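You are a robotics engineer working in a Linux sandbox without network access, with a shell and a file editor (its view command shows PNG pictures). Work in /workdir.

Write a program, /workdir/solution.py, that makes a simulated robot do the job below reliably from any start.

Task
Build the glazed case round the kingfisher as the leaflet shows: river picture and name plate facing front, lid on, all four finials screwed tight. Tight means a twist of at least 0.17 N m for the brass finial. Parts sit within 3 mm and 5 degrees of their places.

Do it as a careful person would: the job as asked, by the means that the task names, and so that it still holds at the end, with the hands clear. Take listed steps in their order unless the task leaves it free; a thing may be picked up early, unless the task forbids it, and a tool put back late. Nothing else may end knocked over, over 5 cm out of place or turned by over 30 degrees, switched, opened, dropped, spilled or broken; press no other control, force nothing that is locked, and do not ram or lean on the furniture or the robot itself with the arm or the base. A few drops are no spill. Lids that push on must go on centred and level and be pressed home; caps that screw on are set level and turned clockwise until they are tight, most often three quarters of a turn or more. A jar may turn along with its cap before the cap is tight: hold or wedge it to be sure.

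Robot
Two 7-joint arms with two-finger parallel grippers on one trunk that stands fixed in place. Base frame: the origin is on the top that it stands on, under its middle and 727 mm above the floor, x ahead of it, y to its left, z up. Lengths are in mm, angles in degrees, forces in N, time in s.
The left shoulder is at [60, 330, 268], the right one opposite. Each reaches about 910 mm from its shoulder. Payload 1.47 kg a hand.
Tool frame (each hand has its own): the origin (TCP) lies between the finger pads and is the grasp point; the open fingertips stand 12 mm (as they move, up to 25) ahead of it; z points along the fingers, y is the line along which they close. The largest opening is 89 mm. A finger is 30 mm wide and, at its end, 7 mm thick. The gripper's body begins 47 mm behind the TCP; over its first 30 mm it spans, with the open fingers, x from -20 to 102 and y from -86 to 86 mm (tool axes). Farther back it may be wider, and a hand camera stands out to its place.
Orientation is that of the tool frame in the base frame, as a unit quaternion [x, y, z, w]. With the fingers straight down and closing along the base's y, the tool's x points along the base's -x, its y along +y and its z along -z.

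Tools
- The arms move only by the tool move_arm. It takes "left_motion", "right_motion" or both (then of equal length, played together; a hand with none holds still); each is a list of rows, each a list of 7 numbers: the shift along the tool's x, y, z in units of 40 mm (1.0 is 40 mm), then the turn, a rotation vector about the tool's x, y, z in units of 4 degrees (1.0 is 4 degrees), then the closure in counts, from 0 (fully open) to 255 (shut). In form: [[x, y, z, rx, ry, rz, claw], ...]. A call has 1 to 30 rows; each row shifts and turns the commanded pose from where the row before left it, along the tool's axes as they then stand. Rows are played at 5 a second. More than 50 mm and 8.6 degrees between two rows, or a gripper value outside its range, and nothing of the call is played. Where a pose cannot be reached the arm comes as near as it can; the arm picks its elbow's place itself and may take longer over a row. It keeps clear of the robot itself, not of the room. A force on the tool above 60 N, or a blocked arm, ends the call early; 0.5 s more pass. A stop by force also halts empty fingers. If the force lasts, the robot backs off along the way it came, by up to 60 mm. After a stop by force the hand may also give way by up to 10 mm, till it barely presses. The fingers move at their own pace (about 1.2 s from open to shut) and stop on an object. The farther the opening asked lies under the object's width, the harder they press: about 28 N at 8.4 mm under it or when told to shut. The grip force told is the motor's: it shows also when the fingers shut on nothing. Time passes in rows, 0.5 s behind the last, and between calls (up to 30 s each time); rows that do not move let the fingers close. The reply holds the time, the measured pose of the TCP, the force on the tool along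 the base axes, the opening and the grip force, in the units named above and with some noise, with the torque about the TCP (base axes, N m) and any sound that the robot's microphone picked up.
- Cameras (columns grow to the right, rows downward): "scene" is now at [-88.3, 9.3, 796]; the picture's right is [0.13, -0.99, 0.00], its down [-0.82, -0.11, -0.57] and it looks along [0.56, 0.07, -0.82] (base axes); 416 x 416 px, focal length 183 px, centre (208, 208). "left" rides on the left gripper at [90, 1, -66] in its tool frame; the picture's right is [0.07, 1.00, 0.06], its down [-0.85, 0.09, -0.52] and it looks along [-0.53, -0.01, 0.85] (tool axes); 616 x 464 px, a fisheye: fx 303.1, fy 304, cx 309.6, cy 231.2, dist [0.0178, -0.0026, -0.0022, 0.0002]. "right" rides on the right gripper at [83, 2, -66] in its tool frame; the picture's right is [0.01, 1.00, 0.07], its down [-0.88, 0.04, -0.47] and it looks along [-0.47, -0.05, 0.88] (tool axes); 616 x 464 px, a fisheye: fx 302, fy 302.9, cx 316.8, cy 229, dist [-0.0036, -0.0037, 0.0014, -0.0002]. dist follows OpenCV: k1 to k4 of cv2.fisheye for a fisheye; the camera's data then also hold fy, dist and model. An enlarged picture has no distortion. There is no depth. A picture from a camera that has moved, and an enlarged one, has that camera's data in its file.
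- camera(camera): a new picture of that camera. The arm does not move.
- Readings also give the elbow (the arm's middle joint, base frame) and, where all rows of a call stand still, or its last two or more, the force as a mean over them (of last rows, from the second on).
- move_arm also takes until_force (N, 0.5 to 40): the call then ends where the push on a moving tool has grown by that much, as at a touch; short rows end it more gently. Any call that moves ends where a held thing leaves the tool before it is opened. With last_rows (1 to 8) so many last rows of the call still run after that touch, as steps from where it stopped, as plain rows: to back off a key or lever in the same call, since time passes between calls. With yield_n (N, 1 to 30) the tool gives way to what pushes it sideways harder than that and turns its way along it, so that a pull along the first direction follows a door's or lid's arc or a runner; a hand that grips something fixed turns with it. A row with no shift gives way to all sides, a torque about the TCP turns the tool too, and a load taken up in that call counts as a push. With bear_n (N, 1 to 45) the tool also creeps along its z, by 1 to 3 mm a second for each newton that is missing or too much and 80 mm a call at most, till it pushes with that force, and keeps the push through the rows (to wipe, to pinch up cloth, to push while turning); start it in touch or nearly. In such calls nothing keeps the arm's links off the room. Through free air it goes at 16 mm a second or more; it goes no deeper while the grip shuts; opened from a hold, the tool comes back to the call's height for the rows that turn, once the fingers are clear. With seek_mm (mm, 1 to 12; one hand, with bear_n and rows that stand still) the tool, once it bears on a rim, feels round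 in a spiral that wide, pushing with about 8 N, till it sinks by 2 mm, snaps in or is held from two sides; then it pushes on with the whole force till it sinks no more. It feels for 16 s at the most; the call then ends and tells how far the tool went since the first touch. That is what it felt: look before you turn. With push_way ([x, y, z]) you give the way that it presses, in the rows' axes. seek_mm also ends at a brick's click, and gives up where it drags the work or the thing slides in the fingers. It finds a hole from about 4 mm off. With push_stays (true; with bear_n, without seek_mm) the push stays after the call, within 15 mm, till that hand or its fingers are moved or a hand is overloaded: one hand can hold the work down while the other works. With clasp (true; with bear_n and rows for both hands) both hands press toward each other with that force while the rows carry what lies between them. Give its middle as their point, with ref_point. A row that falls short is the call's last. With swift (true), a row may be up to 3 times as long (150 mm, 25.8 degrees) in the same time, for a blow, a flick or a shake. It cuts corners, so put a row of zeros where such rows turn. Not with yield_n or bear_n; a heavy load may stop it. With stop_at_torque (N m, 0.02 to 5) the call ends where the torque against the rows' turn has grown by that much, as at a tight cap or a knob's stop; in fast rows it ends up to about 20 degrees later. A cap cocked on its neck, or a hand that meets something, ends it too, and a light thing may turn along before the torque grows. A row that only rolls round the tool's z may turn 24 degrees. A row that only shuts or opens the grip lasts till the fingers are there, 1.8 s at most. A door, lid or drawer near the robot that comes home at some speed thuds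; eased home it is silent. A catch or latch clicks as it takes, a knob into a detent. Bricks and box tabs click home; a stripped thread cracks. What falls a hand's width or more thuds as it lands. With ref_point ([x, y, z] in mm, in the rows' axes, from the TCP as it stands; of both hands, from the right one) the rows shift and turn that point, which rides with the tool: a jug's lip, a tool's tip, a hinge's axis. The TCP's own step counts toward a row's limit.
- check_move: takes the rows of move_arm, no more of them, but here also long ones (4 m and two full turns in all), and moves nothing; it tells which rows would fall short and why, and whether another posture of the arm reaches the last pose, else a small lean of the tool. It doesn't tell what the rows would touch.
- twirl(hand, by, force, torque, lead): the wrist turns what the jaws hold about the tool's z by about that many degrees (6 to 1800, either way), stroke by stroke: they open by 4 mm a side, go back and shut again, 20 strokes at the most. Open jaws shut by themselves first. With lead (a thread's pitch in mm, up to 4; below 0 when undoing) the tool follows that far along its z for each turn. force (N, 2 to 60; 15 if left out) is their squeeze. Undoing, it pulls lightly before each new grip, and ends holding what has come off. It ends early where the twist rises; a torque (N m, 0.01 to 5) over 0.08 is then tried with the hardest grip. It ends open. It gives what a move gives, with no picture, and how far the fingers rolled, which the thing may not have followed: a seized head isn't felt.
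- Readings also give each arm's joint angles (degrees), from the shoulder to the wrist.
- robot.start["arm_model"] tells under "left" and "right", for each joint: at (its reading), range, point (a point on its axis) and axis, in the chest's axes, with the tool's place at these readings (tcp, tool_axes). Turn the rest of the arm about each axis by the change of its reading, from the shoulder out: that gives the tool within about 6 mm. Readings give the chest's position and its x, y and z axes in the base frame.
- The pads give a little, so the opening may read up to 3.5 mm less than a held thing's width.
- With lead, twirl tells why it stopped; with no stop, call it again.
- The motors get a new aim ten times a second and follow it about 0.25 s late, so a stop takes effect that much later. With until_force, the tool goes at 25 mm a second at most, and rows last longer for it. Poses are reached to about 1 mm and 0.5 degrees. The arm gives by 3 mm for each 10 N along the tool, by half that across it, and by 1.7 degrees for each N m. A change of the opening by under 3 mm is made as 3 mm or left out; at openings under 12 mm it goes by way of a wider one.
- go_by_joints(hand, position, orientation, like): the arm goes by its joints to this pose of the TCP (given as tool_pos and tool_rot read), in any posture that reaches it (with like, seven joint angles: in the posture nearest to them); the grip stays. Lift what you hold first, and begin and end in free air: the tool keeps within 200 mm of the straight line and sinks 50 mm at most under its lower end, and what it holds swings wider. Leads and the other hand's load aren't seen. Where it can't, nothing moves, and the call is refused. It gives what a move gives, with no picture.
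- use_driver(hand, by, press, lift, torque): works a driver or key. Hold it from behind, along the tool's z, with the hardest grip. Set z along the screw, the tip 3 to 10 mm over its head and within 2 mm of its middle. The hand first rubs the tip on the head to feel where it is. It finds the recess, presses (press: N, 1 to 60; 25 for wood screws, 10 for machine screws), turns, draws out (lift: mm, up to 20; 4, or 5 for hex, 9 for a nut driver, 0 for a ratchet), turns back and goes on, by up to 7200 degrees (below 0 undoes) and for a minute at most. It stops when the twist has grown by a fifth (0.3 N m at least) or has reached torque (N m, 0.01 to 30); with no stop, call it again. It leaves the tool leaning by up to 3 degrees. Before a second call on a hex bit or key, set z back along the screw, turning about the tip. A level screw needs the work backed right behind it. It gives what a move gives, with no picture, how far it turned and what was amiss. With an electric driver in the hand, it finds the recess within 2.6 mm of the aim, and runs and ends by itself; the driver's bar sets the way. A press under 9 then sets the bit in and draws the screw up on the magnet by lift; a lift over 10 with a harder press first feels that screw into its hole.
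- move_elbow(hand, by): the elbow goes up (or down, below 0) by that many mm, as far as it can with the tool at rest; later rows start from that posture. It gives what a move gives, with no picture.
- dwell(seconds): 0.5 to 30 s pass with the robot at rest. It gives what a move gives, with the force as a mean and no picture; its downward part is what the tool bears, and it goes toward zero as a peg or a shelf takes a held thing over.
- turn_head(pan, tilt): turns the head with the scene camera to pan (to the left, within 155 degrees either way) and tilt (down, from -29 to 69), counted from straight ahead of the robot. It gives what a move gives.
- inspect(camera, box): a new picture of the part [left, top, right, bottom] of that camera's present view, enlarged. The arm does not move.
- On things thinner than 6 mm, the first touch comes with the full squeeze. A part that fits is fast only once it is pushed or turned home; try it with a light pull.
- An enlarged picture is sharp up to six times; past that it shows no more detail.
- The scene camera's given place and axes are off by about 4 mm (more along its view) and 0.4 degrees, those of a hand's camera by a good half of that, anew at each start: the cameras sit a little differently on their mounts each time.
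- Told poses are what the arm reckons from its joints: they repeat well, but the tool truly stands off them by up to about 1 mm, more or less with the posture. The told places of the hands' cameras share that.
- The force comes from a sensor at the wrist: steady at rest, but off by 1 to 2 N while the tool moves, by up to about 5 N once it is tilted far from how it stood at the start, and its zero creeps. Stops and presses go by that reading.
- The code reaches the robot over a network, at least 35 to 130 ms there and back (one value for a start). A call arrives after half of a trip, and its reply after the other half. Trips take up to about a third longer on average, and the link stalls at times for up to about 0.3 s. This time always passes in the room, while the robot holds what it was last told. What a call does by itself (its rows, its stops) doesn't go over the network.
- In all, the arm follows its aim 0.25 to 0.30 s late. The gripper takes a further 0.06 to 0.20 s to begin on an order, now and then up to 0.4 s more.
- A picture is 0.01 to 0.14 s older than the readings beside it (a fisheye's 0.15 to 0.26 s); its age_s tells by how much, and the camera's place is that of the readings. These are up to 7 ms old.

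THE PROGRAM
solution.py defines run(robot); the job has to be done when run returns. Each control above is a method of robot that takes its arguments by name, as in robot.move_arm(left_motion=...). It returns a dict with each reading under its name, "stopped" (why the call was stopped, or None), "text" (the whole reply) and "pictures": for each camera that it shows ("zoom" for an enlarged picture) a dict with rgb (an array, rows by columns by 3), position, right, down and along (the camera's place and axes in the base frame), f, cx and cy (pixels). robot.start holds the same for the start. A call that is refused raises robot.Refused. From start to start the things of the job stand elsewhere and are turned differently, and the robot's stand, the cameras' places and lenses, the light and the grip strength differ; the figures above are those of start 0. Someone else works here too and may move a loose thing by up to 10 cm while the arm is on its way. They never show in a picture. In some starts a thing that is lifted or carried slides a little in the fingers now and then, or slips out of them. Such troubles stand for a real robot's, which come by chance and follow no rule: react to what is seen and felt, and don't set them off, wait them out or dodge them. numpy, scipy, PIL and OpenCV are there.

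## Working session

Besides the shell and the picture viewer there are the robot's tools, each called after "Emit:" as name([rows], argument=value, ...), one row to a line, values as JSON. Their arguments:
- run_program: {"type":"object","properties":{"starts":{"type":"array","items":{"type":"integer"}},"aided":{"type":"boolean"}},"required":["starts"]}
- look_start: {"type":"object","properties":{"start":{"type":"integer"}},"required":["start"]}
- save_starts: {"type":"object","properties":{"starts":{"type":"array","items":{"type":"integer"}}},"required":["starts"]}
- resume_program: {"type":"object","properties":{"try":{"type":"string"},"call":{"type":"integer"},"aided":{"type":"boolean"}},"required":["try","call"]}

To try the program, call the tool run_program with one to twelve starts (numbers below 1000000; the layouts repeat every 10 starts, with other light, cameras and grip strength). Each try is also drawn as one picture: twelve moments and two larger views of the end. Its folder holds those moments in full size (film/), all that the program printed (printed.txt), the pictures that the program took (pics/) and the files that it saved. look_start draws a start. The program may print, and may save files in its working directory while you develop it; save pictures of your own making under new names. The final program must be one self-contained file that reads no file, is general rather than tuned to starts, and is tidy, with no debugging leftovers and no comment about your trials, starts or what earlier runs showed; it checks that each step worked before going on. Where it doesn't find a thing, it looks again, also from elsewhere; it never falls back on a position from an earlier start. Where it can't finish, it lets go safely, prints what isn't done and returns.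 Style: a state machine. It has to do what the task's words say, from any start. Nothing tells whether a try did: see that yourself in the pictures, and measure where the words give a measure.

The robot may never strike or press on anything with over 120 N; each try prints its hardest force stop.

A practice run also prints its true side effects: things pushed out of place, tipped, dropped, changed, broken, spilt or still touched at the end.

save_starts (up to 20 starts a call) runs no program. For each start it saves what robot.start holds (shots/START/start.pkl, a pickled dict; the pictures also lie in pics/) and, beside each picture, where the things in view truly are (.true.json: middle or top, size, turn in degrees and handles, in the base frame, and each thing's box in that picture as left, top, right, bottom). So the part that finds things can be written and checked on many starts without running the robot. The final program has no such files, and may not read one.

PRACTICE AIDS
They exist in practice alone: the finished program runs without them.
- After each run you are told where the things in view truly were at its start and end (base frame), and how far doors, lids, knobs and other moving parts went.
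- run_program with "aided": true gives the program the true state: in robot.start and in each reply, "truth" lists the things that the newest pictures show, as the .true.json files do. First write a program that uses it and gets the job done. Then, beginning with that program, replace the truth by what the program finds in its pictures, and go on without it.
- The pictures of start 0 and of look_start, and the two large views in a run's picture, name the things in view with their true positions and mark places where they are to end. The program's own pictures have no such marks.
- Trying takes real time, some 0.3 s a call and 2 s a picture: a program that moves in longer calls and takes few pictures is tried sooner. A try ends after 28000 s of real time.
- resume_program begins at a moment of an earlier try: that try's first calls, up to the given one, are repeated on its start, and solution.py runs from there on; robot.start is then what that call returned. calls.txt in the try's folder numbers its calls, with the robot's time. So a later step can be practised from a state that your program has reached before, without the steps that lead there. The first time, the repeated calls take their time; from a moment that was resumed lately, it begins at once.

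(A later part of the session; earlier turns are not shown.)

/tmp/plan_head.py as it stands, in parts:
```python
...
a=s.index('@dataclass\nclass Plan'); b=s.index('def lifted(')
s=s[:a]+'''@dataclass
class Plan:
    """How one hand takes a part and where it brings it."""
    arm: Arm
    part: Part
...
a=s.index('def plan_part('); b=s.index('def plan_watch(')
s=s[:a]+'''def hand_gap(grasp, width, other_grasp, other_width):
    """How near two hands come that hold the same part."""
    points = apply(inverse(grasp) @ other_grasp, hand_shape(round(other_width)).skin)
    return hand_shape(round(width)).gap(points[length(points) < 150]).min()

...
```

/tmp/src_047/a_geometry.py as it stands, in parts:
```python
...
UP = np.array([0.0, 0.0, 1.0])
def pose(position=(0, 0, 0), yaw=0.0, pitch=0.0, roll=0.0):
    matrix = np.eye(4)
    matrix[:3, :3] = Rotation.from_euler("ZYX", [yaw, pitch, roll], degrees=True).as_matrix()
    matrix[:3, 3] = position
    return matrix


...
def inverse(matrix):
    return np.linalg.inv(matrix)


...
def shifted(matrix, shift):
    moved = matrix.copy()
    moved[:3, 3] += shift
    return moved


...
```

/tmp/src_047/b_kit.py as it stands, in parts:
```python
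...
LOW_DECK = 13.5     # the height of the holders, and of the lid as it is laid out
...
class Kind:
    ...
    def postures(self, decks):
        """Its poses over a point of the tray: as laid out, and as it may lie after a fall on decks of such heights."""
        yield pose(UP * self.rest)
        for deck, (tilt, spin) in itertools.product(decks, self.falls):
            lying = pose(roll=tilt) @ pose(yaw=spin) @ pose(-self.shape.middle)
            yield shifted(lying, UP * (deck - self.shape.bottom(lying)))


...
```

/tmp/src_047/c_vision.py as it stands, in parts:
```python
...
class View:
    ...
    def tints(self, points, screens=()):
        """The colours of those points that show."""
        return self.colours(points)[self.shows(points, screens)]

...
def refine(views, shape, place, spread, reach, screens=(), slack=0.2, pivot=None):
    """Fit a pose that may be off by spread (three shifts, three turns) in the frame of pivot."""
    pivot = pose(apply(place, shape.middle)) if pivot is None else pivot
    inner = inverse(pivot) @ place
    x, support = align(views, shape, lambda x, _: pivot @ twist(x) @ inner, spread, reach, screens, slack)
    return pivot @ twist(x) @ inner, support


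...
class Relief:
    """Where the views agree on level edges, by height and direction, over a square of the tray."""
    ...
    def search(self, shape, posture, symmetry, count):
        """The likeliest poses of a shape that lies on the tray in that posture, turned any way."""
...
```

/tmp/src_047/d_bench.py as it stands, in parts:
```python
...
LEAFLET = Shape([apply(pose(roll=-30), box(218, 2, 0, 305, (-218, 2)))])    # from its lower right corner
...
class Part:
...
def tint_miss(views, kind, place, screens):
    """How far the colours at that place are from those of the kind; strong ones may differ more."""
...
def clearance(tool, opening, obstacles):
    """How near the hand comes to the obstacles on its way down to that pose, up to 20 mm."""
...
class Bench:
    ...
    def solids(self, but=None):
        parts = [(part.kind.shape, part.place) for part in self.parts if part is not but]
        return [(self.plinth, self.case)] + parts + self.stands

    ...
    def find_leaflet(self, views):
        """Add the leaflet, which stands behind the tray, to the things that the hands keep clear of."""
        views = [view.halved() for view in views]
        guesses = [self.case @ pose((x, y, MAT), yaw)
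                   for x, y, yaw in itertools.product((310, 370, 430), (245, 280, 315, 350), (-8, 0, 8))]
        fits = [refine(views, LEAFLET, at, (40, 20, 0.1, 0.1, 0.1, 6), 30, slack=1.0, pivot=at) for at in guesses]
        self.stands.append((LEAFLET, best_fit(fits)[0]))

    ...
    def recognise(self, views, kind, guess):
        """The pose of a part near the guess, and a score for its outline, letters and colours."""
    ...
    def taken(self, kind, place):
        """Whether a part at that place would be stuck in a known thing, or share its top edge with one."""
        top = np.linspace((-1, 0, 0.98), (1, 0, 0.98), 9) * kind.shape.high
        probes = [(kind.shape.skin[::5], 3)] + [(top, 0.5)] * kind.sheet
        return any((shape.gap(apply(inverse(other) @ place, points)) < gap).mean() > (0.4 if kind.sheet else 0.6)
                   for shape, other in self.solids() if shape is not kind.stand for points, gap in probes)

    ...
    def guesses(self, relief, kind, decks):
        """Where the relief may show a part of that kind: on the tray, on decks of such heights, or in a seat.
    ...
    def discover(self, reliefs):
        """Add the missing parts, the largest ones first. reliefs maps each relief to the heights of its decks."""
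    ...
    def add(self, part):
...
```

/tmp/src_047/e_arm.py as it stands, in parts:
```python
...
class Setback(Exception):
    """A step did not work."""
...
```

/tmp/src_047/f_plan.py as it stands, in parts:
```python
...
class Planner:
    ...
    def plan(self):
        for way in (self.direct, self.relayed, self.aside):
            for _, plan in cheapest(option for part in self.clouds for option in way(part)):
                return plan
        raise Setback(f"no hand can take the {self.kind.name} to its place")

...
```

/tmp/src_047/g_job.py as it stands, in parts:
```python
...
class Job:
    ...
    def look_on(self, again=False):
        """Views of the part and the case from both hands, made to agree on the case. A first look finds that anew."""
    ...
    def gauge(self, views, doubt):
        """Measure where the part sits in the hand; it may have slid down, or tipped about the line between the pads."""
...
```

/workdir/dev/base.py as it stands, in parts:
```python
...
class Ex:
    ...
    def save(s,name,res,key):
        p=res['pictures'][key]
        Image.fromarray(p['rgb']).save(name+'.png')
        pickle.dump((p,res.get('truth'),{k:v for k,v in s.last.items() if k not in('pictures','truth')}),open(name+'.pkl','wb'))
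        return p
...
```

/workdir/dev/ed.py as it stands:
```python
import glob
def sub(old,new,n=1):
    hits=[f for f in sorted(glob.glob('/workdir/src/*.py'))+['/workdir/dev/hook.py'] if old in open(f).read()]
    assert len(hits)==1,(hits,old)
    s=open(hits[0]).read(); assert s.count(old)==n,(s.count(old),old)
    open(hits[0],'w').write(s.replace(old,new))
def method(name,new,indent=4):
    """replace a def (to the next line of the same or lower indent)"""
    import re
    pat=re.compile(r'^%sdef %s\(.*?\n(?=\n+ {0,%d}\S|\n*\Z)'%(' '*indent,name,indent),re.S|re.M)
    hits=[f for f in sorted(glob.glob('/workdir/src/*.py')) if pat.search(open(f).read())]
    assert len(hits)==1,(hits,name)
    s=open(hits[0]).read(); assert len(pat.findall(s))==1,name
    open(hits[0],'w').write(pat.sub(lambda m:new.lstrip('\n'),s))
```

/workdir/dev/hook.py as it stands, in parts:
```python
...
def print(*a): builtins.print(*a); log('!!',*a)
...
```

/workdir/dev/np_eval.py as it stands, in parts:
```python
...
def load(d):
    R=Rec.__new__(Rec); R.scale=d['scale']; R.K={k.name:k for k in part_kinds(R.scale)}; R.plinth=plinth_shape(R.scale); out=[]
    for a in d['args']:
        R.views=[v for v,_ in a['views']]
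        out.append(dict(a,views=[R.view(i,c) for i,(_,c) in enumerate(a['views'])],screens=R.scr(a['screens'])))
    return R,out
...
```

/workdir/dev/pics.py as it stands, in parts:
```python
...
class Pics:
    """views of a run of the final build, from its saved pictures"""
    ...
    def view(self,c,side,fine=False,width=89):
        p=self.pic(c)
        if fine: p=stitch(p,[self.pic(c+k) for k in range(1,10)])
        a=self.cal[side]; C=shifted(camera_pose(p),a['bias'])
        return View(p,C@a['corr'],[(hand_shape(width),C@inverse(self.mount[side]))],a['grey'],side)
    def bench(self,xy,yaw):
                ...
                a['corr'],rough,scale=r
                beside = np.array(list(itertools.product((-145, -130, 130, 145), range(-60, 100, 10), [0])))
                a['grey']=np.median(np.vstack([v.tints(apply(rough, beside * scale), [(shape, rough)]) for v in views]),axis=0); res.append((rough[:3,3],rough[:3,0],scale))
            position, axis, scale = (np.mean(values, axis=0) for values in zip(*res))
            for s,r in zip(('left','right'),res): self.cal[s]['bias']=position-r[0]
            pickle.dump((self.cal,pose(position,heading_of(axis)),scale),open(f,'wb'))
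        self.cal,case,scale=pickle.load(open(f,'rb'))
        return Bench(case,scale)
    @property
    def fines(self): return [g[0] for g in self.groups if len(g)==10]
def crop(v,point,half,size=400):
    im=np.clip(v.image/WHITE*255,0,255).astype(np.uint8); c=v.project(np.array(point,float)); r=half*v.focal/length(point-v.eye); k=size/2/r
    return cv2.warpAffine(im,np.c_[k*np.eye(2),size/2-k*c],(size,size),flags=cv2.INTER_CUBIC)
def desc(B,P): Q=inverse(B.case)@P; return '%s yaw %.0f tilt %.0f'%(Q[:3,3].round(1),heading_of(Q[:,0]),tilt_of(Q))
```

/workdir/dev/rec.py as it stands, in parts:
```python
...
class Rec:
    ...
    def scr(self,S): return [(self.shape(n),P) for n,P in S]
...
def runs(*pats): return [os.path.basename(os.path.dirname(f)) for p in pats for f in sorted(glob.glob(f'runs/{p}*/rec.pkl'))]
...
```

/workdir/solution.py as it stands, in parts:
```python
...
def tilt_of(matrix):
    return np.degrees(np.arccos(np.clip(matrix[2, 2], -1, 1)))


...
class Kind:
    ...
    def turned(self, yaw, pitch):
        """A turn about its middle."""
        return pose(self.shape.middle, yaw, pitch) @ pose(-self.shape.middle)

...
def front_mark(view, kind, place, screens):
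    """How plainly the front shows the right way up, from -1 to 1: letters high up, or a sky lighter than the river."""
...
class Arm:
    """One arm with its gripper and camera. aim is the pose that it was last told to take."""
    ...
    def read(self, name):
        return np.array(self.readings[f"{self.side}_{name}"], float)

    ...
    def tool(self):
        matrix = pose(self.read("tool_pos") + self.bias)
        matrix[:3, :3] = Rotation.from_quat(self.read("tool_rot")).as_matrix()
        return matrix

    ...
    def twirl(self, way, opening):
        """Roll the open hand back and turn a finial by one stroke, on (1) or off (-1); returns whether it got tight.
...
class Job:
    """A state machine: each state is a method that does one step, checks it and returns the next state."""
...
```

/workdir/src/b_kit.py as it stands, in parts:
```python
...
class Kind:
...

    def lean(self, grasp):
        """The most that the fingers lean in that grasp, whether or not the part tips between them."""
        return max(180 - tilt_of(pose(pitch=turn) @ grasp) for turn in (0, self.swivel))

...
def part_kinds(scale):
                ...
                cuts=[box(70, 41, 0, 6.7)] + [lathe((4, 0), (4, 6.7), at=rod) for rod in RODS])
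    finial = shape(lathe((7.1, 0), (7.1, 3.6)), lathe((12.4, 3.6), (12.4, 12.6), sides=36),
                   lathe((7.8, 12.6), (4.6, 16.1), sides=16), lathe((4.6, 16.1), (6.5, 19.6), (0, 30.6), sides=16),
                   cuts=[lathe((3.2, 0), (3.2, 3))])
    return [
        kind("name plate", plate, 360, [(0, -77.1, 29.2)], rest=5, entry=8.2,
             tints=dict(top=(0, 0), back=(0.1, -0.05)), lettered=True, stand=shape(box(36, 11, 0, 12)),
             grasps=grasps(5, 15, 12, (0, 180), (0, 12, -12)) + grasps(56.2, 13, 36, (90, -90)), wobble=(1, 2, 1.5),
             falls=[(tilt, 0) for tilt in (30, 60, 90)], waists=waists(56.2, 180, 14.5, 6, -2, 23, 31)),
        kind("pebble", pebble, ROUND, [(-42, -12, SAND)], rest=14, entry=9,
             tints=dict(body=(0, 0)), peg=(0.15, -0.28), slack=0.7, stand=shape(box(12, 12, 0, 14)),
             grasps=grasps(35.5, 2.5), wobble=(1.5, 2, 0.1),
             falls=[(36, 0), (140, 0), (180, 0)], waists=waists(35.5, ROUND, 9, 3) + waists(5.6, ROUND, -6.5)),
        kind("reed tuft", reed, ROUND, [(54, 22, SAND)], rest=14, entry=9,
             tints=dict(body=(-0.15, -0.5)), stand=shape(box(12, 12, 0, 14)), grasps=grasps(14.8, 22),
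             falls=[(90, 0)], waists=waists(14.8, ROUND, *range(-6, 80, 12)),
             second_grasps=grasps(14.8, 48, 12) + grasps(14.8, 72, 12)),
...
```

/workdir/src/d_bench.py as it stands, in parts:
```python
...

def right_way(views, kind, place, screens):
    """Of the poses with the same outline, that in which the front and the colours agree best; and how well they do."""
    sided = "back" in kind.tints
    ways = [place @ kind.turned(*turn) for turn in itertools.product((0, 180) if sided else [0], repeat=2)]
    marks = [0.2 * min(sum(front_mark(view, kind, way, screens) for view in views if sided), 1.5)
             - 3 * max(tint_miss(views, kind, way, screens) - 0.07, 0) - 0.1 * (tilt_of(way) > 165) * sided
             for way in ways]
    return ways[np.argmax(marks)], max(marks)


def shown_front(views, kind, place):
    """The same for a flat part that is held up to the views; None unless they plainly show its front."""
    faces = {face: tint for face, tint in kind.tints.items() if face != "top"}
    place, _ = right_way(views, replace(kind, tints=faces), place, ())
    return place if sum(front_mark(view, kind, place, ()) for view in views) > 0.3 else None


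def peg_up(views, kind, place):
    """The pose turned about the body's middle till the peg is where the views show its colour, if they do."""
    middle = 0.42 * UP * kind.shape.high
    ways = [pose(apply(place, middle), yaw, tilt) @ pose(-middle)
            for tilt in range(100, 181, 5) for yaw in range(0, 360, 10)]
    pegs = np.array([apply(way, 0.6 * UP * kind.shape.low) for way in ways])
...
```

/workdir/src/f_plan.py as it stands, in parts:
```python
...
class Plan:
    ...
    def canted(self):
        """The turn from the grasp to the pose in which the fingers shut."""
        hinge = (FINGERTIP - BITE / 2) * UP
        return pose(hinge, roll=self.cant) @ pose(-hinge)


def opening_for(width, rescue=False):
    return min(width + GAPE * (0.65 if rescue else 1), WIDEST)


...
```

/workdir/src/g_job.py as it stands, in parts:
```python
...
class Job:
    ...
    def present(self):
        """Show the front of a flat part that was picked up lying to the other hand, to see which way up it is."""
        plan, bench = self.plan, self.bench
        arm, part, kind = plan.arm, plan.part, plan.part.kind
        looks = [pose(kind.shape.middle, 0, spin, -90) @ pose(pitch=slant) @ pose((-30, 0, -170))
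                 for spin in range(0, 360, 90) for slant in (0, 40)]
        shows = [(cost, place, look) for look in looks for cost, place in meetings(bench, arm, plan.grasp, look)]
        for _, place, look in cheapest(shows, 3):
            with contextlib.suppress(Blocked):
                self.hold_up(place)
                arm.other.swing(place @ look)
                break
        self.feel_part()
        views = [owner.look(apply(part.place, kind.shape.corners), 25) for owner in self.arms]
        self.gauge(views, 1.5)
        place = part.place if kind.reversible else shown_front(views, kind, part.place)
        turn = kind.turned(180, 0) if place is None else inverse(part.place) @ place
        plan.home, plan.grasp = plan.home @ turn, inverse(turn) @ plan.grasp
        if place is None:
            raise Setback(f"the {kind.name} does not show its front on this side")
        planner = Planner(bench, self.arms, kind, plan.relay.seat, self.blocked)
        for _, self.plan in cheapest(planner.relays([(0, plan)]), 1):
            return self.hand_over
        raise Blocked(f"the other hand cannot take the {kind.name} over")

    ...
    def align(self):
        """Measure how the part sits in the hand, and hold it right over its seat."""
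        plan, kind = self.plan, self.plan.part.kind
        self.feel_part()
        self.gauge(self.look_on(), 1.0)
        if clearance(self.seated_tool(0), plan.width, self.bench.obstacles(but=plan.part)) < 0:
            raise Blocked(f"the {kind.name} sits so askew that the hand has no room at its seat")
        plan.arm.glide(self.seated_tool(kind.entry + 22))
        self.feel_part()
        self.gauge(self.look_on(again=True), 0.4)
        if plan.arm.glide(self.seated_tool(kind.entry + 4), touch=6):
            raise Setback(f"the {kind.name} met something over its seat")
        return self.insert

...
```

```bash
cd /workdir && ls runs/048_start179/film; cat dev/x_resume.py | head -60; grep -h -A60 '^SCREW' runs/044_start149/log.txt | head -50 | cut -c1-200; nproc; free -g | head -2
```

```text
00_0s.png
01_55s.png
02_122s.png
03_229s.png
04_359s.png
05_551s.png
06_842s.png
07_1068s.png
08_1348s.png
09_1675s.png
10_2177s.png
11_2580s.png

def run(robot):
    H.f=open('log.txt','w'); H.views=[];H.fits=[];H.snaps=[];H.truth={};H.calls=0;H.t0=time.time()
    R=pickle.load(open('/workdir/runs/%s/rec.pkl'%TRY,'rb')); S=[s for s in R['snaps'] if s['call']==CALL][-1]
    robot.start.update({k:v for k,v in R['start'].items() if k not in robot.start or k=='pictures'})
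    J=H.job=Job(robot); B=J.bench=Bench(S['case'],S['scale']); B.trays=S['trays']; K={k.name:k for k in B.kinds}; J.surveys=1
    for a in J.arms:
        T=pose(R['start'][a.side+'_tool_pos']); T[:3,:3]=Rotation.from_quat(R['start'][a.side+'_tool_rot']).as_matrix(); a.mount=inverse(T)@camera_pose(R['start']['pictures'][a.side])
    B.parts=[Part(K[n],P,s) for n,P,s in S['parts']]; B.stands=[(MAST if n=='mast' else LEAFLET if n=='leaflet' else K[n[6:]].stand,P) for n,P in S['stands']]
    for a,x in zip(J.arms,S['arms']): a.bias,a.correction,a.grey,a.aim,a.opening=x
    if S['plan']: side,i,*m=S["plan"]; J.plan=Plan(J.arms[side=="right"],B.parts[i],*m)
    del R; wake=J.wake
    def first():
        J.wake=wake; PRE(J); return getattr(J,S['state'])
    J.wake=first
    try: J.run()
    except Exception: print(traceback.format_exc()[-900:])
    print('sim %.0f real %.0f'%(J.readings['time'],time.time()-H.t0),'press',J.readings.get('hardest press of base, trunk or arm so far'))
SCREW finial #172 t 1534 real 203
    #173 r move P [-80.2 -47.6 190.9] F [ 0.1 -0.1  0.1] w 35.8 [36. 32.  0.  3.]  
    #174 r move P [-79.9 -47.9 190.7] F [0.  0.1 0.2] w 35.8 [ 25.  33.  15. -75.]  
    #175 r twir P [-79.7 -48.  190.5] F [ 0.1 -0.2  0.1] w 35.2 [41. 32. -6. 78.]  fingers rolled: 160.0
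    #176 r move P [-79.8 -48.  190.5] F [0.1 0.  0.1] w 35.2 [41. 32. -6. 78.]  
    #177 r move P [-80.2 -47.8 190.9] F [ 0.1  0.  -0.1] w 35.2 [ 22.  33.  20. -71.]  
    #178 r twir P [-79.3 -47.7 190.2] F [0.1 0.  0.2] w 35.5 [40. 32. -6. 80.]  fingers rolled: 160.0
    #179 r move P [-79.3 -47.7 190.3] F [ 0.2 -0.1  0.1] w 35.5 [40. 32. -6. 80.]  
    #180 r move P [-79.2 -47.8 190.2] F [-0.2  0.2 -0.1] w 35.5 [ 21.  34.  22. -71.]  
    #181 r twir P [-79.1 -47.9 189.9] F [0.  0.1 0.1] w 35.8 [ 23.  33.  18. -52.]  fingers rolled: 11.0 | stopped: the twist at the wrist rose to the torque asked for
RELEASE finial #181 t 1581 real 306
    #182 r move P [-79.1 -47.9 189.9] F [0.1 0.  0.1] w 35.8   
    #183 r move P [-79.7 -47.5 210. ] F [0.2 0.2 0.2] w 35.8   
    #184 r move P [-78.9 -47.6 290.8] F [ 0.3 -0.3  0.2] w 35.8   
VERIFY finial #184 t 1584 real 309
  fit2 plinth v[14, 15, 16] q 0.73 [-0.4  0.2 -0.2] [-0.   0.   0.1]
  fit3 plinth v[14] q 0.88 [ 0.1 -0.  -0.1] [-0. -0. -0.]
  fit4 plinth v[15, 16] q 0.72 [ 0.   0.2 -0.2] [-0.1  0.1 -0. ]
  fit5 finial v[14, 15, 16] q 0.88 [-0.3 -0.1  0.1] [-0. -0.  0.]
  fit6 finial v[14, 15, 16] q 0.85 [-0.6 -0.3 -0.6] [-0.  -0.2  0. ]
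CHOOSE  #189 t 1586 real 313
  plan left finial lean 12 room 10.6 15.2 [-79.   48.3 163.2] 
APPROACH finial #189 t 1586 real 318
    #191 l move P [274.3 207.3 377.8] F [0.5 0.6 0.9] w 35.2   
  fit7 finial v[17] q 0.89 [-0.2 -0.5 -0. ] [-0. -0.  0.]
    #195 l move P [145.1 -15.6  69.2] F [0.  0.6 1. ] w 35.2   
  fit8 finial v[18] q 0.84 [-0.2 -0.  -0.1] [ 0. -0. -0.]
    #198 l move P [145.2 -15.5  69.1] F [-0.1  0.7  0.9] w 35.2   
PICK finial #198 t 1604 real 333
    #199 l move P [145.7 -14.6  29. ] F [0.  0.8 1. ] w 35.2  6 
    #200 l move P [145.7 -14.7  29.2] F [0.1 0.8 1. ] w 35.2   
    #201 l move P [144.9 -15.9  29.5] F [-0.2  0.6  1. ] w 35.2   
    #202 l move P [145.7 -14.6  29. ] F [0.1 0.8 1. ] w 35.2   
    #203 l move P [146.  -15.5  29.3] F [0.1 0.7 1. ] w 35.2   
    #204 l move P [146.  -15.6  29.2] F [0.4 0.9 1. ] w 24.0   
LIFT finial #204 t 1610 real 341
    #205 l move P [145.6 -15.6  54. ] F [0.  0.7 0.5] w 24.0   
    #206 l move P [145.6 -15.4  95.3] F [0.1 0.4 0.5] w 24.0   
    #207 l move P [145.6 124.5  95.5] F [0.3 0.9 0.7] w 24.0   
    #208 l move P [145.5 124.3 155.8] F [0.1 0.5 0.5] w 24.0   
    #209 l move P [-30.  124.2 156.1] F [0.1 0.9 0.8] w 24.0   
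CARRY finial #209 t 1618 real 352
    #210 l move P [-29.1 123.9 290.2] F [0.  0.6 0.3] w 24.0   
ALIGN finial #212 t 1624 real 360
  fit9 plinth v[19, 20, 21] q 0.81 [ 0.3 -0.2 -0.5] [-0.  -0.1 -0.2]
  fit10 plinth v[19] q 0.86 [-0.1  0.1  0.1] [-0.  -0.1  0. ]
  fit11 plinth v[20, 21] q 0.81 [-0.3  0.1 -0.4] [-0.1 -0.   0. ]
  fit12 finial v[19, 20, 21] q 0.59 [-0.7 -0.1  0.7] [-0.1  1.8  0. ]
    #218 l move P [-79.9  47.7 224.5] F [0.1 0.3 1.1] w 24.0   
  fit13 plinth v[22] q 0.55 [-0.1  0.2  0.1] [-0.  -0.1 -0. ]
2
               total        used        free      shared  buff/cache   available
Mem:               3           0           3           0           0           3
```

Emit:
save_starts(starts=[175,178,179,181])

```text
shots/175: start.pkl, pics/000_scene.true.json, pics/000_right.true.json, pics/000_left.true.json
shots/178: start.pkl, pics/000_scene.true.json, pics/000_right.true.json, pics/000_left.true.json
shots/179: start.pkl, pics/000_scene.true.json, pics/000_right.true.json, pics/000_left.true.json
shots/181: start.pkl, pics/000_scene.true.json, pics/000_right.true.json, pics/000_left.true.json
```

```bash
cd /workdir && cp solution.py /tmp/final_048.py && cat src/*.py > solution.py && cat >> solution.py <<'E'
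import pickle
np.set_printoptions(precision=1,suppress=True,linewidth=200)
_c=Arm.call
def call(self,control,**k):
    r=_c(self,control,**k)
    print(control[:4],self.tool[:3,3],'tilt %.1f'%(180-tilt_of(self.tool)),'F',self.read('ft_force'),self.width,self.read('joint angles').round(),(r or '')[:150],[l[:150] for l in self.readings['text'].split('\n') if not l.startswith(('left','right','time','chest','head','hardest','stopped'))])
    return r
Arm.call=call
def run(robot):
    S=pickle.load(open('/workdir/shots/179/start.pkl','rb'))
    robot.start.update({k:v for k,v in S.items() if k not in robot.start or k=='pictures'})
    J=Job(robot); a=J.arms[0]; a.opening=0; print(a.tool[:3,3],a.read('joint angles'),a.read('elbow'),a.other.read('joint angles'),a.other.read('elbow'))
    for k in range(14):
        if a.twirl(1,25.5*.9292+12): break
E
```

```text
(no output)
```

Emit:
resume_program(try="048_start179", call=880)

```text
start 179: the program ran to its end; ended at 1764 s after 36 calls; force stops 0; side effects: the hand isn't clear of halcyon pillar2; picture: runs/050_start179/film.png
truly, at the start (base frame, mm): case plinth middle [538.0, 124.0, 87.0], turned 76.0 degrees; grooved pillar middle [540.0, -74.0, 63.0], turned -115.0 degrees; grooved pillar middle [527.0, -143.0, 63.0], turned -13.0 degrees; grooved pillar middle [498.0, -53.0, 63.0], turned -87.0 degrees; grooved pillar middle [471.0, -99.0, 63.0], turned -39.0 degrees; painted backdrop middle [324.0, -63.0, 65.0], turned 76.0 degrees; narrow pane middle [366.0, -184.0, 65.0], turned 76.0 degrees; narrow pane middle [438.0, -202.0, 65.0], turned 76.0 degrees; wide pane middle [400.0, -44.0, 65.0], turned 76.0 degrees; kingfisher middle [635.0, 277.0, 62.0], turned 76.0 degrees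; reed tuft middle [656.0, 363.0, 51.0], turned 155.0 degrees; river pebble middle [671.0, 426.0, 19.0], turned -143.0 degrees; kingfisher name plate middle [519.0, -216.0, 18.0], turned -104.0 degrees; case lid middle [473.0, 398.0, 22.0], turned 76.0 degrees; brass finial middle [578.0, 266.0, 13.0], turned -52.0 degrees; brass finial middle [573.0, 337.0, 13.0], turned 76.0 degrees
truly, at the end (base frame, mm): case plinth middle [534.0, 125.0, 87.0], turned 76.0 degrees; grooved pillar middle [593.0, 193.0, 93.0], turned -102.0 degrees; grooved pillar middle [461.0, 61.0, 93.0], turned 75.0 degrees; grooved pillar middle [555.0, 38.0, 93.0], turned -13.0 degrees; grooved pillar middle [499.0, 216.0, 93.0], turned 77.0 degrees; painted backdrop middle [481.0, 139.0, 95.0], turned 76.0 degrees; narrow pane middle [546.0, 204.0, 95.0], turned 166.0 degrees; narrow pane middle [508.0, 50.0, 95.0], turned -14.0 degrees; wide pane middle [573.0, 116.0, 95.0], turned 76.0 degrees; kingfisher middle [527.0, 125.0, 80.0], turned 78.0 degrees; reed tuft middle [519.0, 181.0, 74.0], turned -25.0 degrees; river pebble middle [528.0, 87.0, 41.0], turned 171.0 degrees; case lid middle [527.0, 127.0, 171.0], turned 77.0 degrees; brass finial middle [577.0, 266.0, 13.0], turned -53.0 degrees; brass finial middle [555.0, 39.0, 177.0], turned 57.0 degrees; brass finial middle [592.0, 193.0, 177.0], turned 35.0 degrees
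0. 22.  0. 94.  0. 64. 73.]  []
twir [558.4  40.1 193.6] tilt 0.2 F [ 0.4  0.2 -0.5] 35.2 [ 11.  24.  23.  94. -10.  65. -80.]  ['fingers rolled: 160.0', 'strokes: 2']
move [558.4  40.1 193.6] tilt 0.2 F [ 0.3  0.1 -0.5] 35.2 [ 11.  24.  23.  94. -10.  65. -80.]  []
move [558.8  40.5 192.7] tilt 0.3 F [ 0.5  0.5 -0.6] 35.2 [30. 22.  0. 94.  0. 64. 74.]  []
twir [557.9  38.9 192.7] tilt 0.3 F [ 0.3  0.3 -0.2] 36.1 [ 11.  24.  24.  94. -10.  64. -80.]  ['fingers rolled: 160.0', 'strokes: 2']
move [557.9  38.9 192.7] tilt 0.3 F [ 0.2  0.3 -0.2] 36.1 [ 11.  24.  24.  94. -10.  64. -80.]  []
move [558.2  38.8 192.5] tilt 0.1 F [ 0.3  0.3 -0.4] 36.1 [30. 22.  1. 94. -0. 64. 74.]  []
twir [557.7  39.6 192.6] tilt 0.0 F [ 0.2  0.4 -0.7] 35.2 [ 10.  24.  24.  94. -10.  65. -80.]  ['fingers rolled: 160.0', 'strokes: 2']
move [557.7  39.6 192.6] tilt 0.0 F [ 0.2  0.3 -0.8] 35.2 [ 10.  24.  24.  94. -10.  65. -80.]  []
move [557.6  39.4 192.7] tilt 0.2 F [ 0.3  0.6 -0.5] 35.2 [29. 22.  1. 94. -0. 64. 74.]  []
twir [557.5  39.9 192.2] tilt 0.3 F [ 0.4  0.3 -0.7] 35.6 [ 10.  24.  24.  94. -10.  64. -80.]  ['fingers rolled: 160.0', 'strokes: 2']
move [557.5  39.9 192.2] tilt 0.3 F [ 0.4  0.4 -0.9] 35.6 [ 10.  24.  24.  94. -10.  64. -80.]  []
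move [557.2  39.9 192.5] tilt 0.1 F [ 0.2  0.2 -0.7] 35.6 [29. 22.  1. 94. -0. 64. 74.]  []
twir [556.8  39.3 192. ] tilt 0.2 F [ 0.5  0.8 -0.4] 35.6 [ 10.  24.  24.  94. -11.  64. -80.]  ['fingers rolled: 160.0', 'strokes: 2']
move [556.8  39.3 192. ] tilt 0.2 F [ 0.3  0.7 -0.4] 35.6 [ 10.  24.  24.  94. -11.  64. -80.]  []
move [556.8  39.4 191.9] tilt 0.3 F [ 0.3  0.4 -0.6] 35.6 [29. 22.  2. 94. -0. 64. 73.]  []
twir [557.2  39.7 191.7] tilt 0.3 F [ 0.2  0.6 -0.9] 35.6 [ 10.  24.  25.  94. -11.  65. -80.]  ['fingers rolled: 160.0', 'strokes: 2']
move [557.2  39.7 191.8] tilt 0.3 F [ 0.1  0.7 -0.9] 35.6 [ 10.  24.  25.  94. -11.  65. -80.]  []
move [556.5  39.6 191.1] tilt 0.2 F [ 0.5  0.5 -0.7] 35.6 [29. 22.  2. 94. -0. 64. 74.]  []
twir [556.8  39.5 190.6] tilt 0.1 F [ 0.4  0.6 -0.5] 36.1 [ 10.  24.  25.  94. -11.  64. -80.]  ['fingers rolled: 160.0', 'strokes: 2']
move [556.8  39.5 190.6] tilt 0.1 F [ 0.2  0.7 -0.4] 36.1 [ 10.  24.  25.  94. -11.  64. -80.]  []
move [557.2  39.6 191.1] tilt 0.2 F [ 0.3  0.4 -0.8] 36.1 [29. 22.  2. 94. -0. 64. 73.]  []
twir [556.9  39.7 190.7] tilt 0.2 F [ 0.3  0.6 -0.7] 35.2 [27. 22.  4. 94. -2. 64. 56.] the twist at the wrist rose to the torque asked for ['fingers rolled: 10.0', 'strokes: 2']
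```

```bash
cd /workdir; for s in 173 175 176 177 179 180; do awk '{d=$2-t;t=$2; if($4=="twirl"){printf "%.1f ",d; n=0} else if(++n==3 && seen){printf "[%s]\n",$4; seen=0}; if($4=="twirl")seen=1}' runs/048_start$s/calls.txt; echo; done; tail -4 runs/050_start179/calls.txt; python - <<'E'
from PIL import Image
import numpy as np
ims=[Image.open('runs/048_start179/film/'+f).convert('RGB') for f in ('08_1348s.png','09_1675s.png','10_2177s.png')]
print(ims[0].size); w=ims[0].size[0]/416
M=Image.new('RGB',(1500,500))
for k,i in enumerate(ims): M.paste(i.crop([int(w*x) for x in(135,130,235,230)]).resize((500,500),Image.BICUBIC),(500*k,0))
M.save('pics/m.png')
E
```

```text
8.6 8.6 8.6 8.6 8.6 8.6 8.6 8.3 8.6 8.6 8.6 8.6 8.3 13.5 [move_arm]
8.3 8.6 8.3 8.6 8.6 8.6 8.3 8.6 8.3 8.3 8.3 8.3 8.4 13.0 [move_arm]
8.6 8.6 8.6 8.6 8.6 8.6 8.3 8.6 8.6 8.7 8.6 8.7 8.6 13.0 [move_arm]
8.6 8.9 8.6 8.6 8.6 8.6 8.3 8.7 8.6 8.6 8.6 8.6 8.3 13.2 [move_arm]

8.5 8.5 8.7 8.5 8.7 8.6 8.3 8.5 8.7 8.6 8.5 8.6 8.6 8.6 8.6 15.4 [move_arm]
8.6 8.5 8.6 8.6 8.8 8.6 8.9 8.3 8.3 8.6 8.7 8.3 8.7 8.7 8.8 15.1 [move_arm]
8.3 8.6 8.5 8.6 8.5 8.6 8.5 8.3 8.6 8.6 8.6 8.6 8.6 8.6 8.6 15.2 [move_arm]
8.5 8.5 8.5 8.5 8.6 8.6 8.6 8.2 8.6 8.6 8.3 8.6 8.3 8.3 8.7 15.2 [inspect]

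8.5 8.7 8.6 8.6 8.6 8.5 8.5 8.5 8.6 8.3 8.6 8.6 8.6 14.7 [move_arm]
8.6 8.6 8.6 8.5 8.5 8.3 8.5 8.3 8.6 8.6 8.6 8.6 8.5 14.1 [move_arm]
8.2 8.3 8.3 8.6 8.6 8.5 8.2 8.5 8.5 8.2 8.3 8.6 8.6 14.0 [move_arm]
8.5 8.3 8.6 8.6 8.6 8.5 8.2 8.5 8.2 8.3 8.6 8.6 8.6 14.4 [move_arm]

8.4 8.4 8.4 8.4 8.4 8.4 8.5 8.4 8.4 8.5 8.4 8.5 8.5 12.5 [move_arm]
8.1 8.4 8.4 8.5 8.4 8.1 8.4 8.4 8.4 8.4 8.7 8.2 8.4 12.9 [move_arm]
8.4 8.1 8.4 8.4 8.5 8.1 8.4 8.4 8.4 8.4 8.4 8.4 8.4 12.9 [move_arm]
8.4 8.3 8.1 8.2 8.7 8.4 8.4 8.5 8.4 8.4 8.4 8.4 8.4 13.3 [inspect]

8.4 8.5 8.6 8.8 8.6 8.5 8.6 8.6 8.5 8.7 8.5 12.6 [inspect]
8.5 8.5 8.5 8.5 8.6 8.6 8.6 8.7 8.2 8.6 8.2 12.5 [move_arm]
8.5 8.5 8.5 8.3 8.7 8.6 8.2 8.2 8.5 8.5 8.5 8.5 15.7 [inspect]

8.9 8.3 8.3 8.5 8.6 8.3 8.5 8.9 8.6 8.3 8.9 14.1 [move_arm]
8.6 8.6 8.3 8.7 8.7 8.6 8.6 9.2 8.6 8.3 8.6 9.5 13.2 [move_arm]
8.3 8.6 8.6 8.6 8.6 8.3 8.6 8.6 8.6 8.7 8.3 13.9 [move_arm]
8.6 8.6 8.7 8.5 8.6 8.6 8.7 8.6 8.7 8.6 8.6 13.4 [move_arm]

913 1744.6 s twirl
914 1745.5 s move_arm
915 1751.6 s move_arm
916 1764.0 s twirl
(640, 400)
```

View /workdir/pics/m.png

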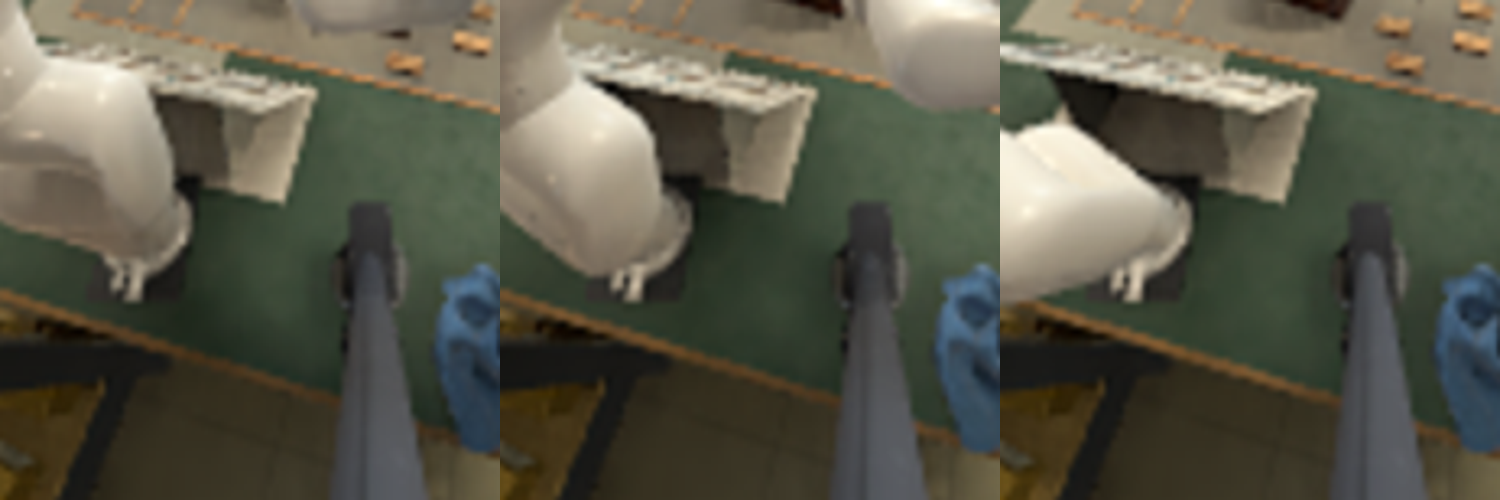

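```bash
cd /workdir && cp /tmp/final_048.py solution.py && cat > /tmp/b.py <<'E'
exec(open('dev/rec.py').read())
out={'name plate':[],'backdrop':[]}
for r in runs('043','045','046','047'):
    R=Rec(r)
    for n in out:
        I=[i for i,f in enumerate(R.fits) if f['name']==n and f['state'] in('align','verify')][-3:]
        row=[]
        for i in I:
            f=R.fits[i]; V=[R.view(*a) for a in f['views']]; K=R.K[n]; S=R.scr(f['screens'])
            row+=[sum(front_mark(v,K,f['Q']@K.turned(*t),S) for v in V) for t in((0,0),(180,0))]
        if len(row)==6: out[n].append(row)
for n,A in out.items(): A=np.array(A); print(n,len(A)); print(np.quantile(A,[0,.1,.25,.5,.9,1],axis=0)); print('diff',np.sort(A[:,0]-A[:,1]).round(1))
exec(open('dev/pics.py').read())
E
time python /tmp/b.py
```

```text
name plate 32
[[ 0.   -2.09  0.   -1.58  0.   -1.57]
 [ 0.   -1.57  0.   -1.54  0.   -1.54]
 [ 0.   -0.98  0.   -1.52  0.   -1.52]
 [ 0.   -0.96  0.   -1.4   0.   -1.4 ]
 [ 0.    0.    0.9  -0.11  0.89 -0.11]
 [ 1.44  0.    1.39  0.    1.4   0.  ]]
diff [0.  0.  0.  0.  0.  0.9 1.  1.  1.  1.  1.  1.  1.  1.  1.  1.  1.  1.  1.  1.  1.  1.  1.4 1.4 1.4 1.5 1.5 1.5 1.6 1.9 2.  2.1]
backdrop 31
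[[ 0.   -0.75  0.   -0.48  0.   -0.47]
 [ 0.   -0.26  0.   -0.19  0.   -0.18]
 [ 0.   -0.21  0.   -0.05  0.   -0.05]
 [ 0.   -0.02  0.    0.14  0.    0.15]
 [ 0.    0.27  0.    0.31  0.    0.33]
 [ 0.    0.4   0.    0.69  0.    0.73]]
diff [-0.4 -0.3 -0.3 -0.3 -0.2 -0.1 -0.1 -0.1 -0.1 -0.1 -0.1 -0.1 -0.  -0.  -0.   0.   0.1  0.1  0.1  0.1  0.1  0.2  0.2  0.2  0.2  0.3  0.3  0.3  0.3  0.4  0.7]
real	0m16.704s
user	0m14.309s
sys	0m0.850s
```

```bash
cd /workdir && cat > /tmp/e.py <<'E'
exec(open('dev/ed.py').read())
method('right_way','''
def way_mark(views, kind, place, screens):
    """How well the front and the colours of a part agree with that pose."""
    front = sum(front_mark(view, kind, place, screens) for view in views if kind.sided)
    return (0.2 * min(front, 1.5) - 3 * max(tint_miss(views, kind, place, screens) - 0.07, 0)
            - 0.1 * (kind.sided and tilt_of(place) > 165))


def right_way(views, kind, place, screens):
    """Of the poses with the same outline, the one with the best mark; and that mark."""
    ways = [place @ kind.turned(*turn) for turn in itertools.product((0, 180) if kind.sided else [0], repeat=2)]
    marks = [way_mark(views, kind, way, screens) for way in ways]
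    return ways[np.argmax(marks)], max(marks)


def by_faces(kind):
    """The kind without the colour of its top, which is of no use from the side."""
    return replace(kind, tints={face: tint for face, tint in kind.tints.items() if face != "top"})
''',0)
method('shown_front','''
def shown_front(views, kind, place):
    """The right way for a flat part that is held up to the views; None unless they plainly show its front."""
    place, _ = right_way(views, by_faces(kind), place, ())
    return place if sum(front_mark(view, kind, place, ()) for view in views) > 0.3 else None


def faces_away(views, kind, place):
    """Whether the views plainly show the front of a flat part where its back should be."""
    back, kind = place @ kind.turned(180, 0), by_faces(kind)
    return kind.sided and way_mark(views, kind, back, ()) > max(way_mark(views, kind, place, ()) + 0.2, 0.05)
''',0)
sub('''    def lean(self, grasp):''','''    @property
    def sided(self):
        return "back" in self.tints

    def lean(self, grasp):''')
E
python /tmp/e.py; cat > /tmp/b.py <<'E'
exec(open('dev/rec.py').read())
out={'name plate':[],'backdrop':[]}
for r in runs('029','038','039','043','045','046','047'):
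    try: R=Rec(r)
    except Exception: continue
    for n in out:
        I=[i for i,f in enumerate(R.fits) if f['name']==n and f['state'] in('align',)][-2:]
        row=[]
        for i in I:
            f=R.fits[i]; V=[R.view(*a) for a in f['views']]; K=R.K[n]
            row+=[way_mark(V,by_faces(K),f['Q']@K.turned(*t),()) for t in((0,0),(180,0))]
        if len(row)==4: out[n].append(row)
for n,A in out.items():
    A=np.array(A); print(n,len(A)); print(np.quantile(np.c_[A,A[:,0]-A[:,1],A[:,2]-A[:,3]],[0,.1,.25,.5,.9,1],axis=0))
E
python /tmp/b.py; cat > /tmp/a.py <<'E'
exec(open('dev/pics.py').read())
R=Pics('048_start175'); B=R.bench((436,48),46); K=B.kinds[0]
for cs,h in(((342,343,344),K.entry+22),((352,353,354),0)):
    V=[R.view(cs[0],'right',width=52),R.view(cs[1],'left'),R.view(cs[2],'left')]
    for v in V[1:]: v.screens+=V[0].screens
    P,q=refine(V,K.shape,shifted(B.case@K.seats[0],h*UP),(3,3,3,1,1,1),5); print(q,desc(B,P),[way_mark(V,by_faces(K),P@K.turned(*t),()) for t in((0,0),(180,0))],faces_away(V,K,P))
E
python /tmp/a.py
```

```text
name plate 56
[[-0.09 -0.47 -0.41 -0.46 -0.09 -0.34]
 [-0.03 -0.46 -0.27 -0.41 -0.02 -0.24]
 [ 0.   -0.45 -0.2  -0.31  0.35  0.09]
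 [ 0.   -0.42 -0.03 -0.19  0.42  0.18]
 [ 0.    0.    0.    0.    0.47  0.41]
 [ 0.3   0.    0.29  0.    0.7   0.74]]
backdrop 53
[[-0.04 -1.07 -0.01 -1.01  0.77  0.73]
 [ 0.   -0.97  0.   -0.92  0.81  0.79]
 [ 0.   -0.93  0.   -0.89  0.83  0.81]
 [ 0.   -0.88  0.   -0.86  0.88  0.86]
 [ 0.   -0.81  0.   -0.79  0.97  0.92]
 [ 0.   -0.77  0.   -0.73  1.07  1.01]]
048_start175 413 413
0.7403441195217398 [  0.6 -71.3  56.3] yaw -0 tilt 0 [np.float64(-0.6156658378622586), np.float64(0.07515320763034397)] True
0.6666380749947189 [  0.4 -72.8  26.2] yaw 0 tilt 2 [np.float64(-0.5018750343053896), np.float64(-0.111882145563271)] False
```

```bash
cd /workdir && cat > /tmp/e.py <<'E'
exec(open('dev/ed.py').read())
sub('> max(way_mark(views, kind, place, ()) + 0.2, 0.05)','> way_mark(views, kind, place, ()) + 0.27')
sub('falls=[(tilt, 0) for tilt in (30, 60, 90)]','falls=[(tilt, 0) for tilt in range(0, 91, 30)]')
sub('''        self.gauge(self.look_on(), 1.0)
        if clearance(''','''        self.gauge(views := self.look_on(), 1.0)
        if faces_away(views, kind, plan.part.place):
            plan.turn(kind.turned(180, 0))
            raise Setback(f"the {kind.name} faces the wrong way")
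        if clearance(''')
sub('''        turn = kind.turned(180, 0) if place is None else inverse(part.place) @ place
        plan.home, plan.grasp = plan.home @ turn, inverse(turn) @ plan.grasp
''','''        plan.turn(kind.turned(180, 0) if place is None else inverse(part.place) @ place)
''')
sub('''        return pose(hinge, roll=self.cant) @ pose(-hinge)
''','''        return pose(hinge, roll=self.cant) @ pose(-hinge)

    def turn(self, turn):
        """Take note that the part is turned so, in its own frame, from how it was thought to be."""
        self.home, self.grasp = self.home @ turn, inverse(turn) @ self.grasp
''')
E
python /tmp/e.py; cat > /tmp/a.py <<'E'
exec(open('dev/pics.py').read())
R=Pics('048_start175'); B=R.bench((436,48),46); K=B.kinds[0]
cs=336,338,339
V=[R.view(cs[0],'right',width=52),R.view(cs[1],'left'),R.view(cs[2],'left')]
for v in V[1:]: v.screens+=V[0].screens
P=V[0].camera@inverse(R.view(342,'right').camera)@shifted(B.case@K.seats[0],(K.entry+22)*UP)
P,q=refine(V,K.shape,P,(3,3,3,1,1,1),5); print(q,desc(B,P),[way_mark(V,by_faces(K),P@K.turned(*t),()) for t in((0,0),(180,0))],faces_away(V,K,P))
F=R.fines
V0=[R.view(c,'right',True) for c in F[4:8]]; V1=[R.view(c,'right',True,1) for c in F[12:16]]
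B.discover({Relief(V0,B.trays[2],220):()})
B.parts=[p for p in B.parts if p.kind is not K]
rel=Relief(V1,B.trays[2],220)
fits=[B.recognise(V1,K,g) for g in B.guesses(rel,K,(0,LOW_DECK))]
for P,s in sorted(fits,key=lambda f:-f[1])[:2]:
    print(desc(B,P),round(s,2))
    for t in itertools.product((0,180),repeat=2):
        W=P@K.turned(*t); print('   ',t,np.round([front_mark(v,K,W,B.solids()) for v in V1],2),round(tint_miss(V1,K,W,B.solids()),3))
E
python /tmp/a.py
```

```text
048_start175 413 413
0.7866676006553527 [  0.3 -72.2 242.8] yaw 1 tilt 2 [np.float64(-0.5722528379054661), np.float64(0.044993247846608644)] True
[-334.7  -33.8   -1.3] yaw 0 tilt 0 0.74
    (0, 0) [0. 0. 0. 0.] 0.053
    (0, 180) [0. 0. 0. 0.] 0.075
    (180, 0) [-0.27 -0.04  0.    0.  ] 0.027
    (180, 180) [-0.49 -0.38  0.    0.  ] 0.074
[-334.9  -34.6    5.5] yaw 1 tilt 1 0.63
    (0, 0) [0. 0. 0. 0.] 0.047
    (0, 180) [0. 0. 0. 0.] 0.127
    (180, 0) [-0.51 -0.39  0.    0.  ] 0.035
    (180, 180) [-0.51 -0.37  0.    0.  ] 0.075
```

```bash
cd /workdir && cat > /tmp/s178.py <<'E'
exec(open('dev/pics.py').read())
R=Pics('048_start178'); B=R.bench((466,7),48); F=R.fines; K=B.kinds[4]
if not os.path.exists('/tmp/178.pkl'):
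    rl=Relief([R.view(c,'left',True) for c in F[0:4]],B.trays[0],220); rr=Relief([R.view(c,'right',True) for c in F[4:8]],B.trays[2],220)
    B.find_leaflet(rl.views); B.discover({rl:(),rr:()})
    pickle.dump(([(B.kinds.index(p.kind),p.place) for p in B.parts],B.stands[1][1]),open('/tmp/178.pkl','wb'))
S,L=pickle.load(open('/tmp/178.pkl','rb')); B.stands.append((LEAFLET,L))
for k,P in S: B.add(Part(B.kinds[k],P))
B.parts=[p for p in B.parts if B.kinds.index(p.kind)>4]+[Part(k,B.case@s,s) for k in B.kinds[:5] for s in k.seats[:3]]
J=Job(type('R',(),dict(start=pickle.load(open('shots/178/start.pkl','rb')))))
E
cat > /tmp/a.py <<'E'
exec(open('/tmp/s178.py').read())
V=[R.view(c,'right',True,30) for c in F[24:28]]; rel=Relief(V,B.trays[2],220)
for falls in ([(0,0)],[(12,0)],[(12,45)],[(20,0)],[(20,45)],[(30,0)]):
    K.falls=falls; t=time.time(); post=list(K.postures([0]))[1]
    G=rel.search(K.shape,post,360 if tilt_of(post) else 90,20); G=[g for g in G if not B.taken(K,g)][:5]; t1=time.time()-t
    print(falls,round(t1,1))
    for g in G: P,s=B.recognise(V,K,g); print('   ',desc(B,g),'->',desc(B,P),round(s,2))
    print(round(time.time()-t,1))
E
python /tmp/a.py
```

```text
048_start178 2297 2297
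[(0, 0)] 0.1
    [-130.7   79.4    0. ] yaw -0 tilt 0 -> [-129.    78.5   -1.8] yaw 4 tilt 1 0.0
    [-69.5 -60.6   0. ] yaw -0 tilt 0 -> [-73.6 -57.8  -0.7] yaw 5 tilt 1 0.21
    [-64.5 -46.9   0. ] yaw -0 tilt 0 -> [-66.7 -48.5   0.4] yaw 0 tilt 0 0.0
    [-55.7 -59.4   0. ] yaw 8 tilt 0 -> [-61.1 -58.5  -0.4] yaw 14 tilt 0 0.0
    [-152.    80.6    0. ] yaw -0 tilt 0 -> [-149.3   80.8   -0.6] yaw 3 tilt 1 0.0
0.7
[(12, 0)] 0.4
    [-135.1  105.9    1.9] yaw 9 tilt 12 -> [-129.9  108.8    1.4] yaw 11 tilt 13 0.0
    [-132.    53.9    1.9] yaw 180 tilt 12 -> [-129.3   49.3    1.6] yaw -178 tilt 15 0.82
    [-129.7   54.     1.9] yaw -176 tilt 12 -> [-129.3   49.3    1.6] yaw -178 tilt 15 0.82
    [-105.3   81.6    1.9] yaw -86 tilt 12 -> [-115.1   85.2   -0.3] yaw -88 tilt 7 0.0
    [-156.    76.2    1.9] yaw 99 tilt 12 -> [-153.8   75.5    0.2] yaw 95 tilt 11 0.0
1.4
[(12, 45)] 0.3
    [-112.2   63.4    2.7] yaw -87 tilt 12 -> [-129.3   49.3    1.6] yaw -88 tilt 15 0.82
    [-147.9   60.9    2.7] yaw -177 tilt 12 -> [-141.8   56.6    0.4] yaw -177 tilt 12 0.0
    [-149.9   98.5    2.7] yaw 89 tilt 12 -> [-150.2   97.5    0.3] yaw 94 tilt 12 0.0
    [-116.7  101.     2.7] yaw 8 tilt 12 -> [-111.8  100.4    1.8] yaw 4 tilt 13 0.0
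    [-88.6 -75.9   2.7] yaw 171 tilt 12 -> [-86.5 -73.8  -1.3] yaw 179 tilt 15 0.0
1.1
[(20, 0)] 0.3
    [-138.2  122.9    3.2] yaw 10 tilt 20 -> [-136.4  116.2    5.3] yaw 1 tilt 16 0.0
    [-128.2   38.1    3.2] yaw -177 tilt 20 -> [-129.3   49.3    1.6] yaw -178 tilt 15 0.82
    [-88.2  83.1   3.2] yaw -87 tilt 20 -> [-89.2  79.8   6.3] yaw -89 tilt 20 0.0
    [-172.    78.1    3.2] yaw 93 tilt 20 -> [-167.    83.1    4.4] yaw 89 tilt 17 0.0
    [-66.9 -89.3   3.2] yaw 173 tilt 20 -> [-58.5 -91.6  -0.3] yaw 176 tilt 21 0.0
1.1
[(20, 45)] 0.3
    [-97.8  53.6   4.5] yaw -85 tilt 20 -> [-106.9   53.8    2.2] yaw -88 tilt 17 0.0
    [-103.7  113.5    4.5] yaw 5 tilt 20 -> [-107.2  115.9    6.9] yaw -2 tilt 20 0.0
    [-160.8   50.6    4.5] yaw 178 tilt 20 -> [-159.    47.4    4.8] yaw -177 tilt 21 0.0
    [-163.6  107.7    4.5] yaw 95 tilt 20 -> [-159.6  104.9    3.7] yaw 98 tilt 18 0.0
    [-86.8 -81.7   4.5] yaw -172 tilt 20 -> [-91.9 -85.4   7.2] yaw -173 tilt 22 0.0
0.9
[(30, 0)] 0.5
    [-140.2   23.8    4.6] yaw 169 tilt 30 -> [-133.4   30.     1.7] yaw 173 tilt 26 0.0
    [-138.9  143.7    4.6] yaw 11 tilt 30 -> [-137.9  133.     2.8] yaw 2 tilt 23 0.0
    [-67.4  89.9   4.6] yaw -82 tilt 30 -> [-73.2  96.    4.5] yaw -87 tilt 28 0.0
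    [-185.3   75.1    4.6] yaw 98 tilt 30 -> [-182.3   79.9    2.8] yaw 89 tilt 28 0.0
    [-179.8   54.3    4.6] yaw 116 tilt 30 -> [-176.7   57.2    4.4] yaw 115 tilt 27 0.0
1.1
```

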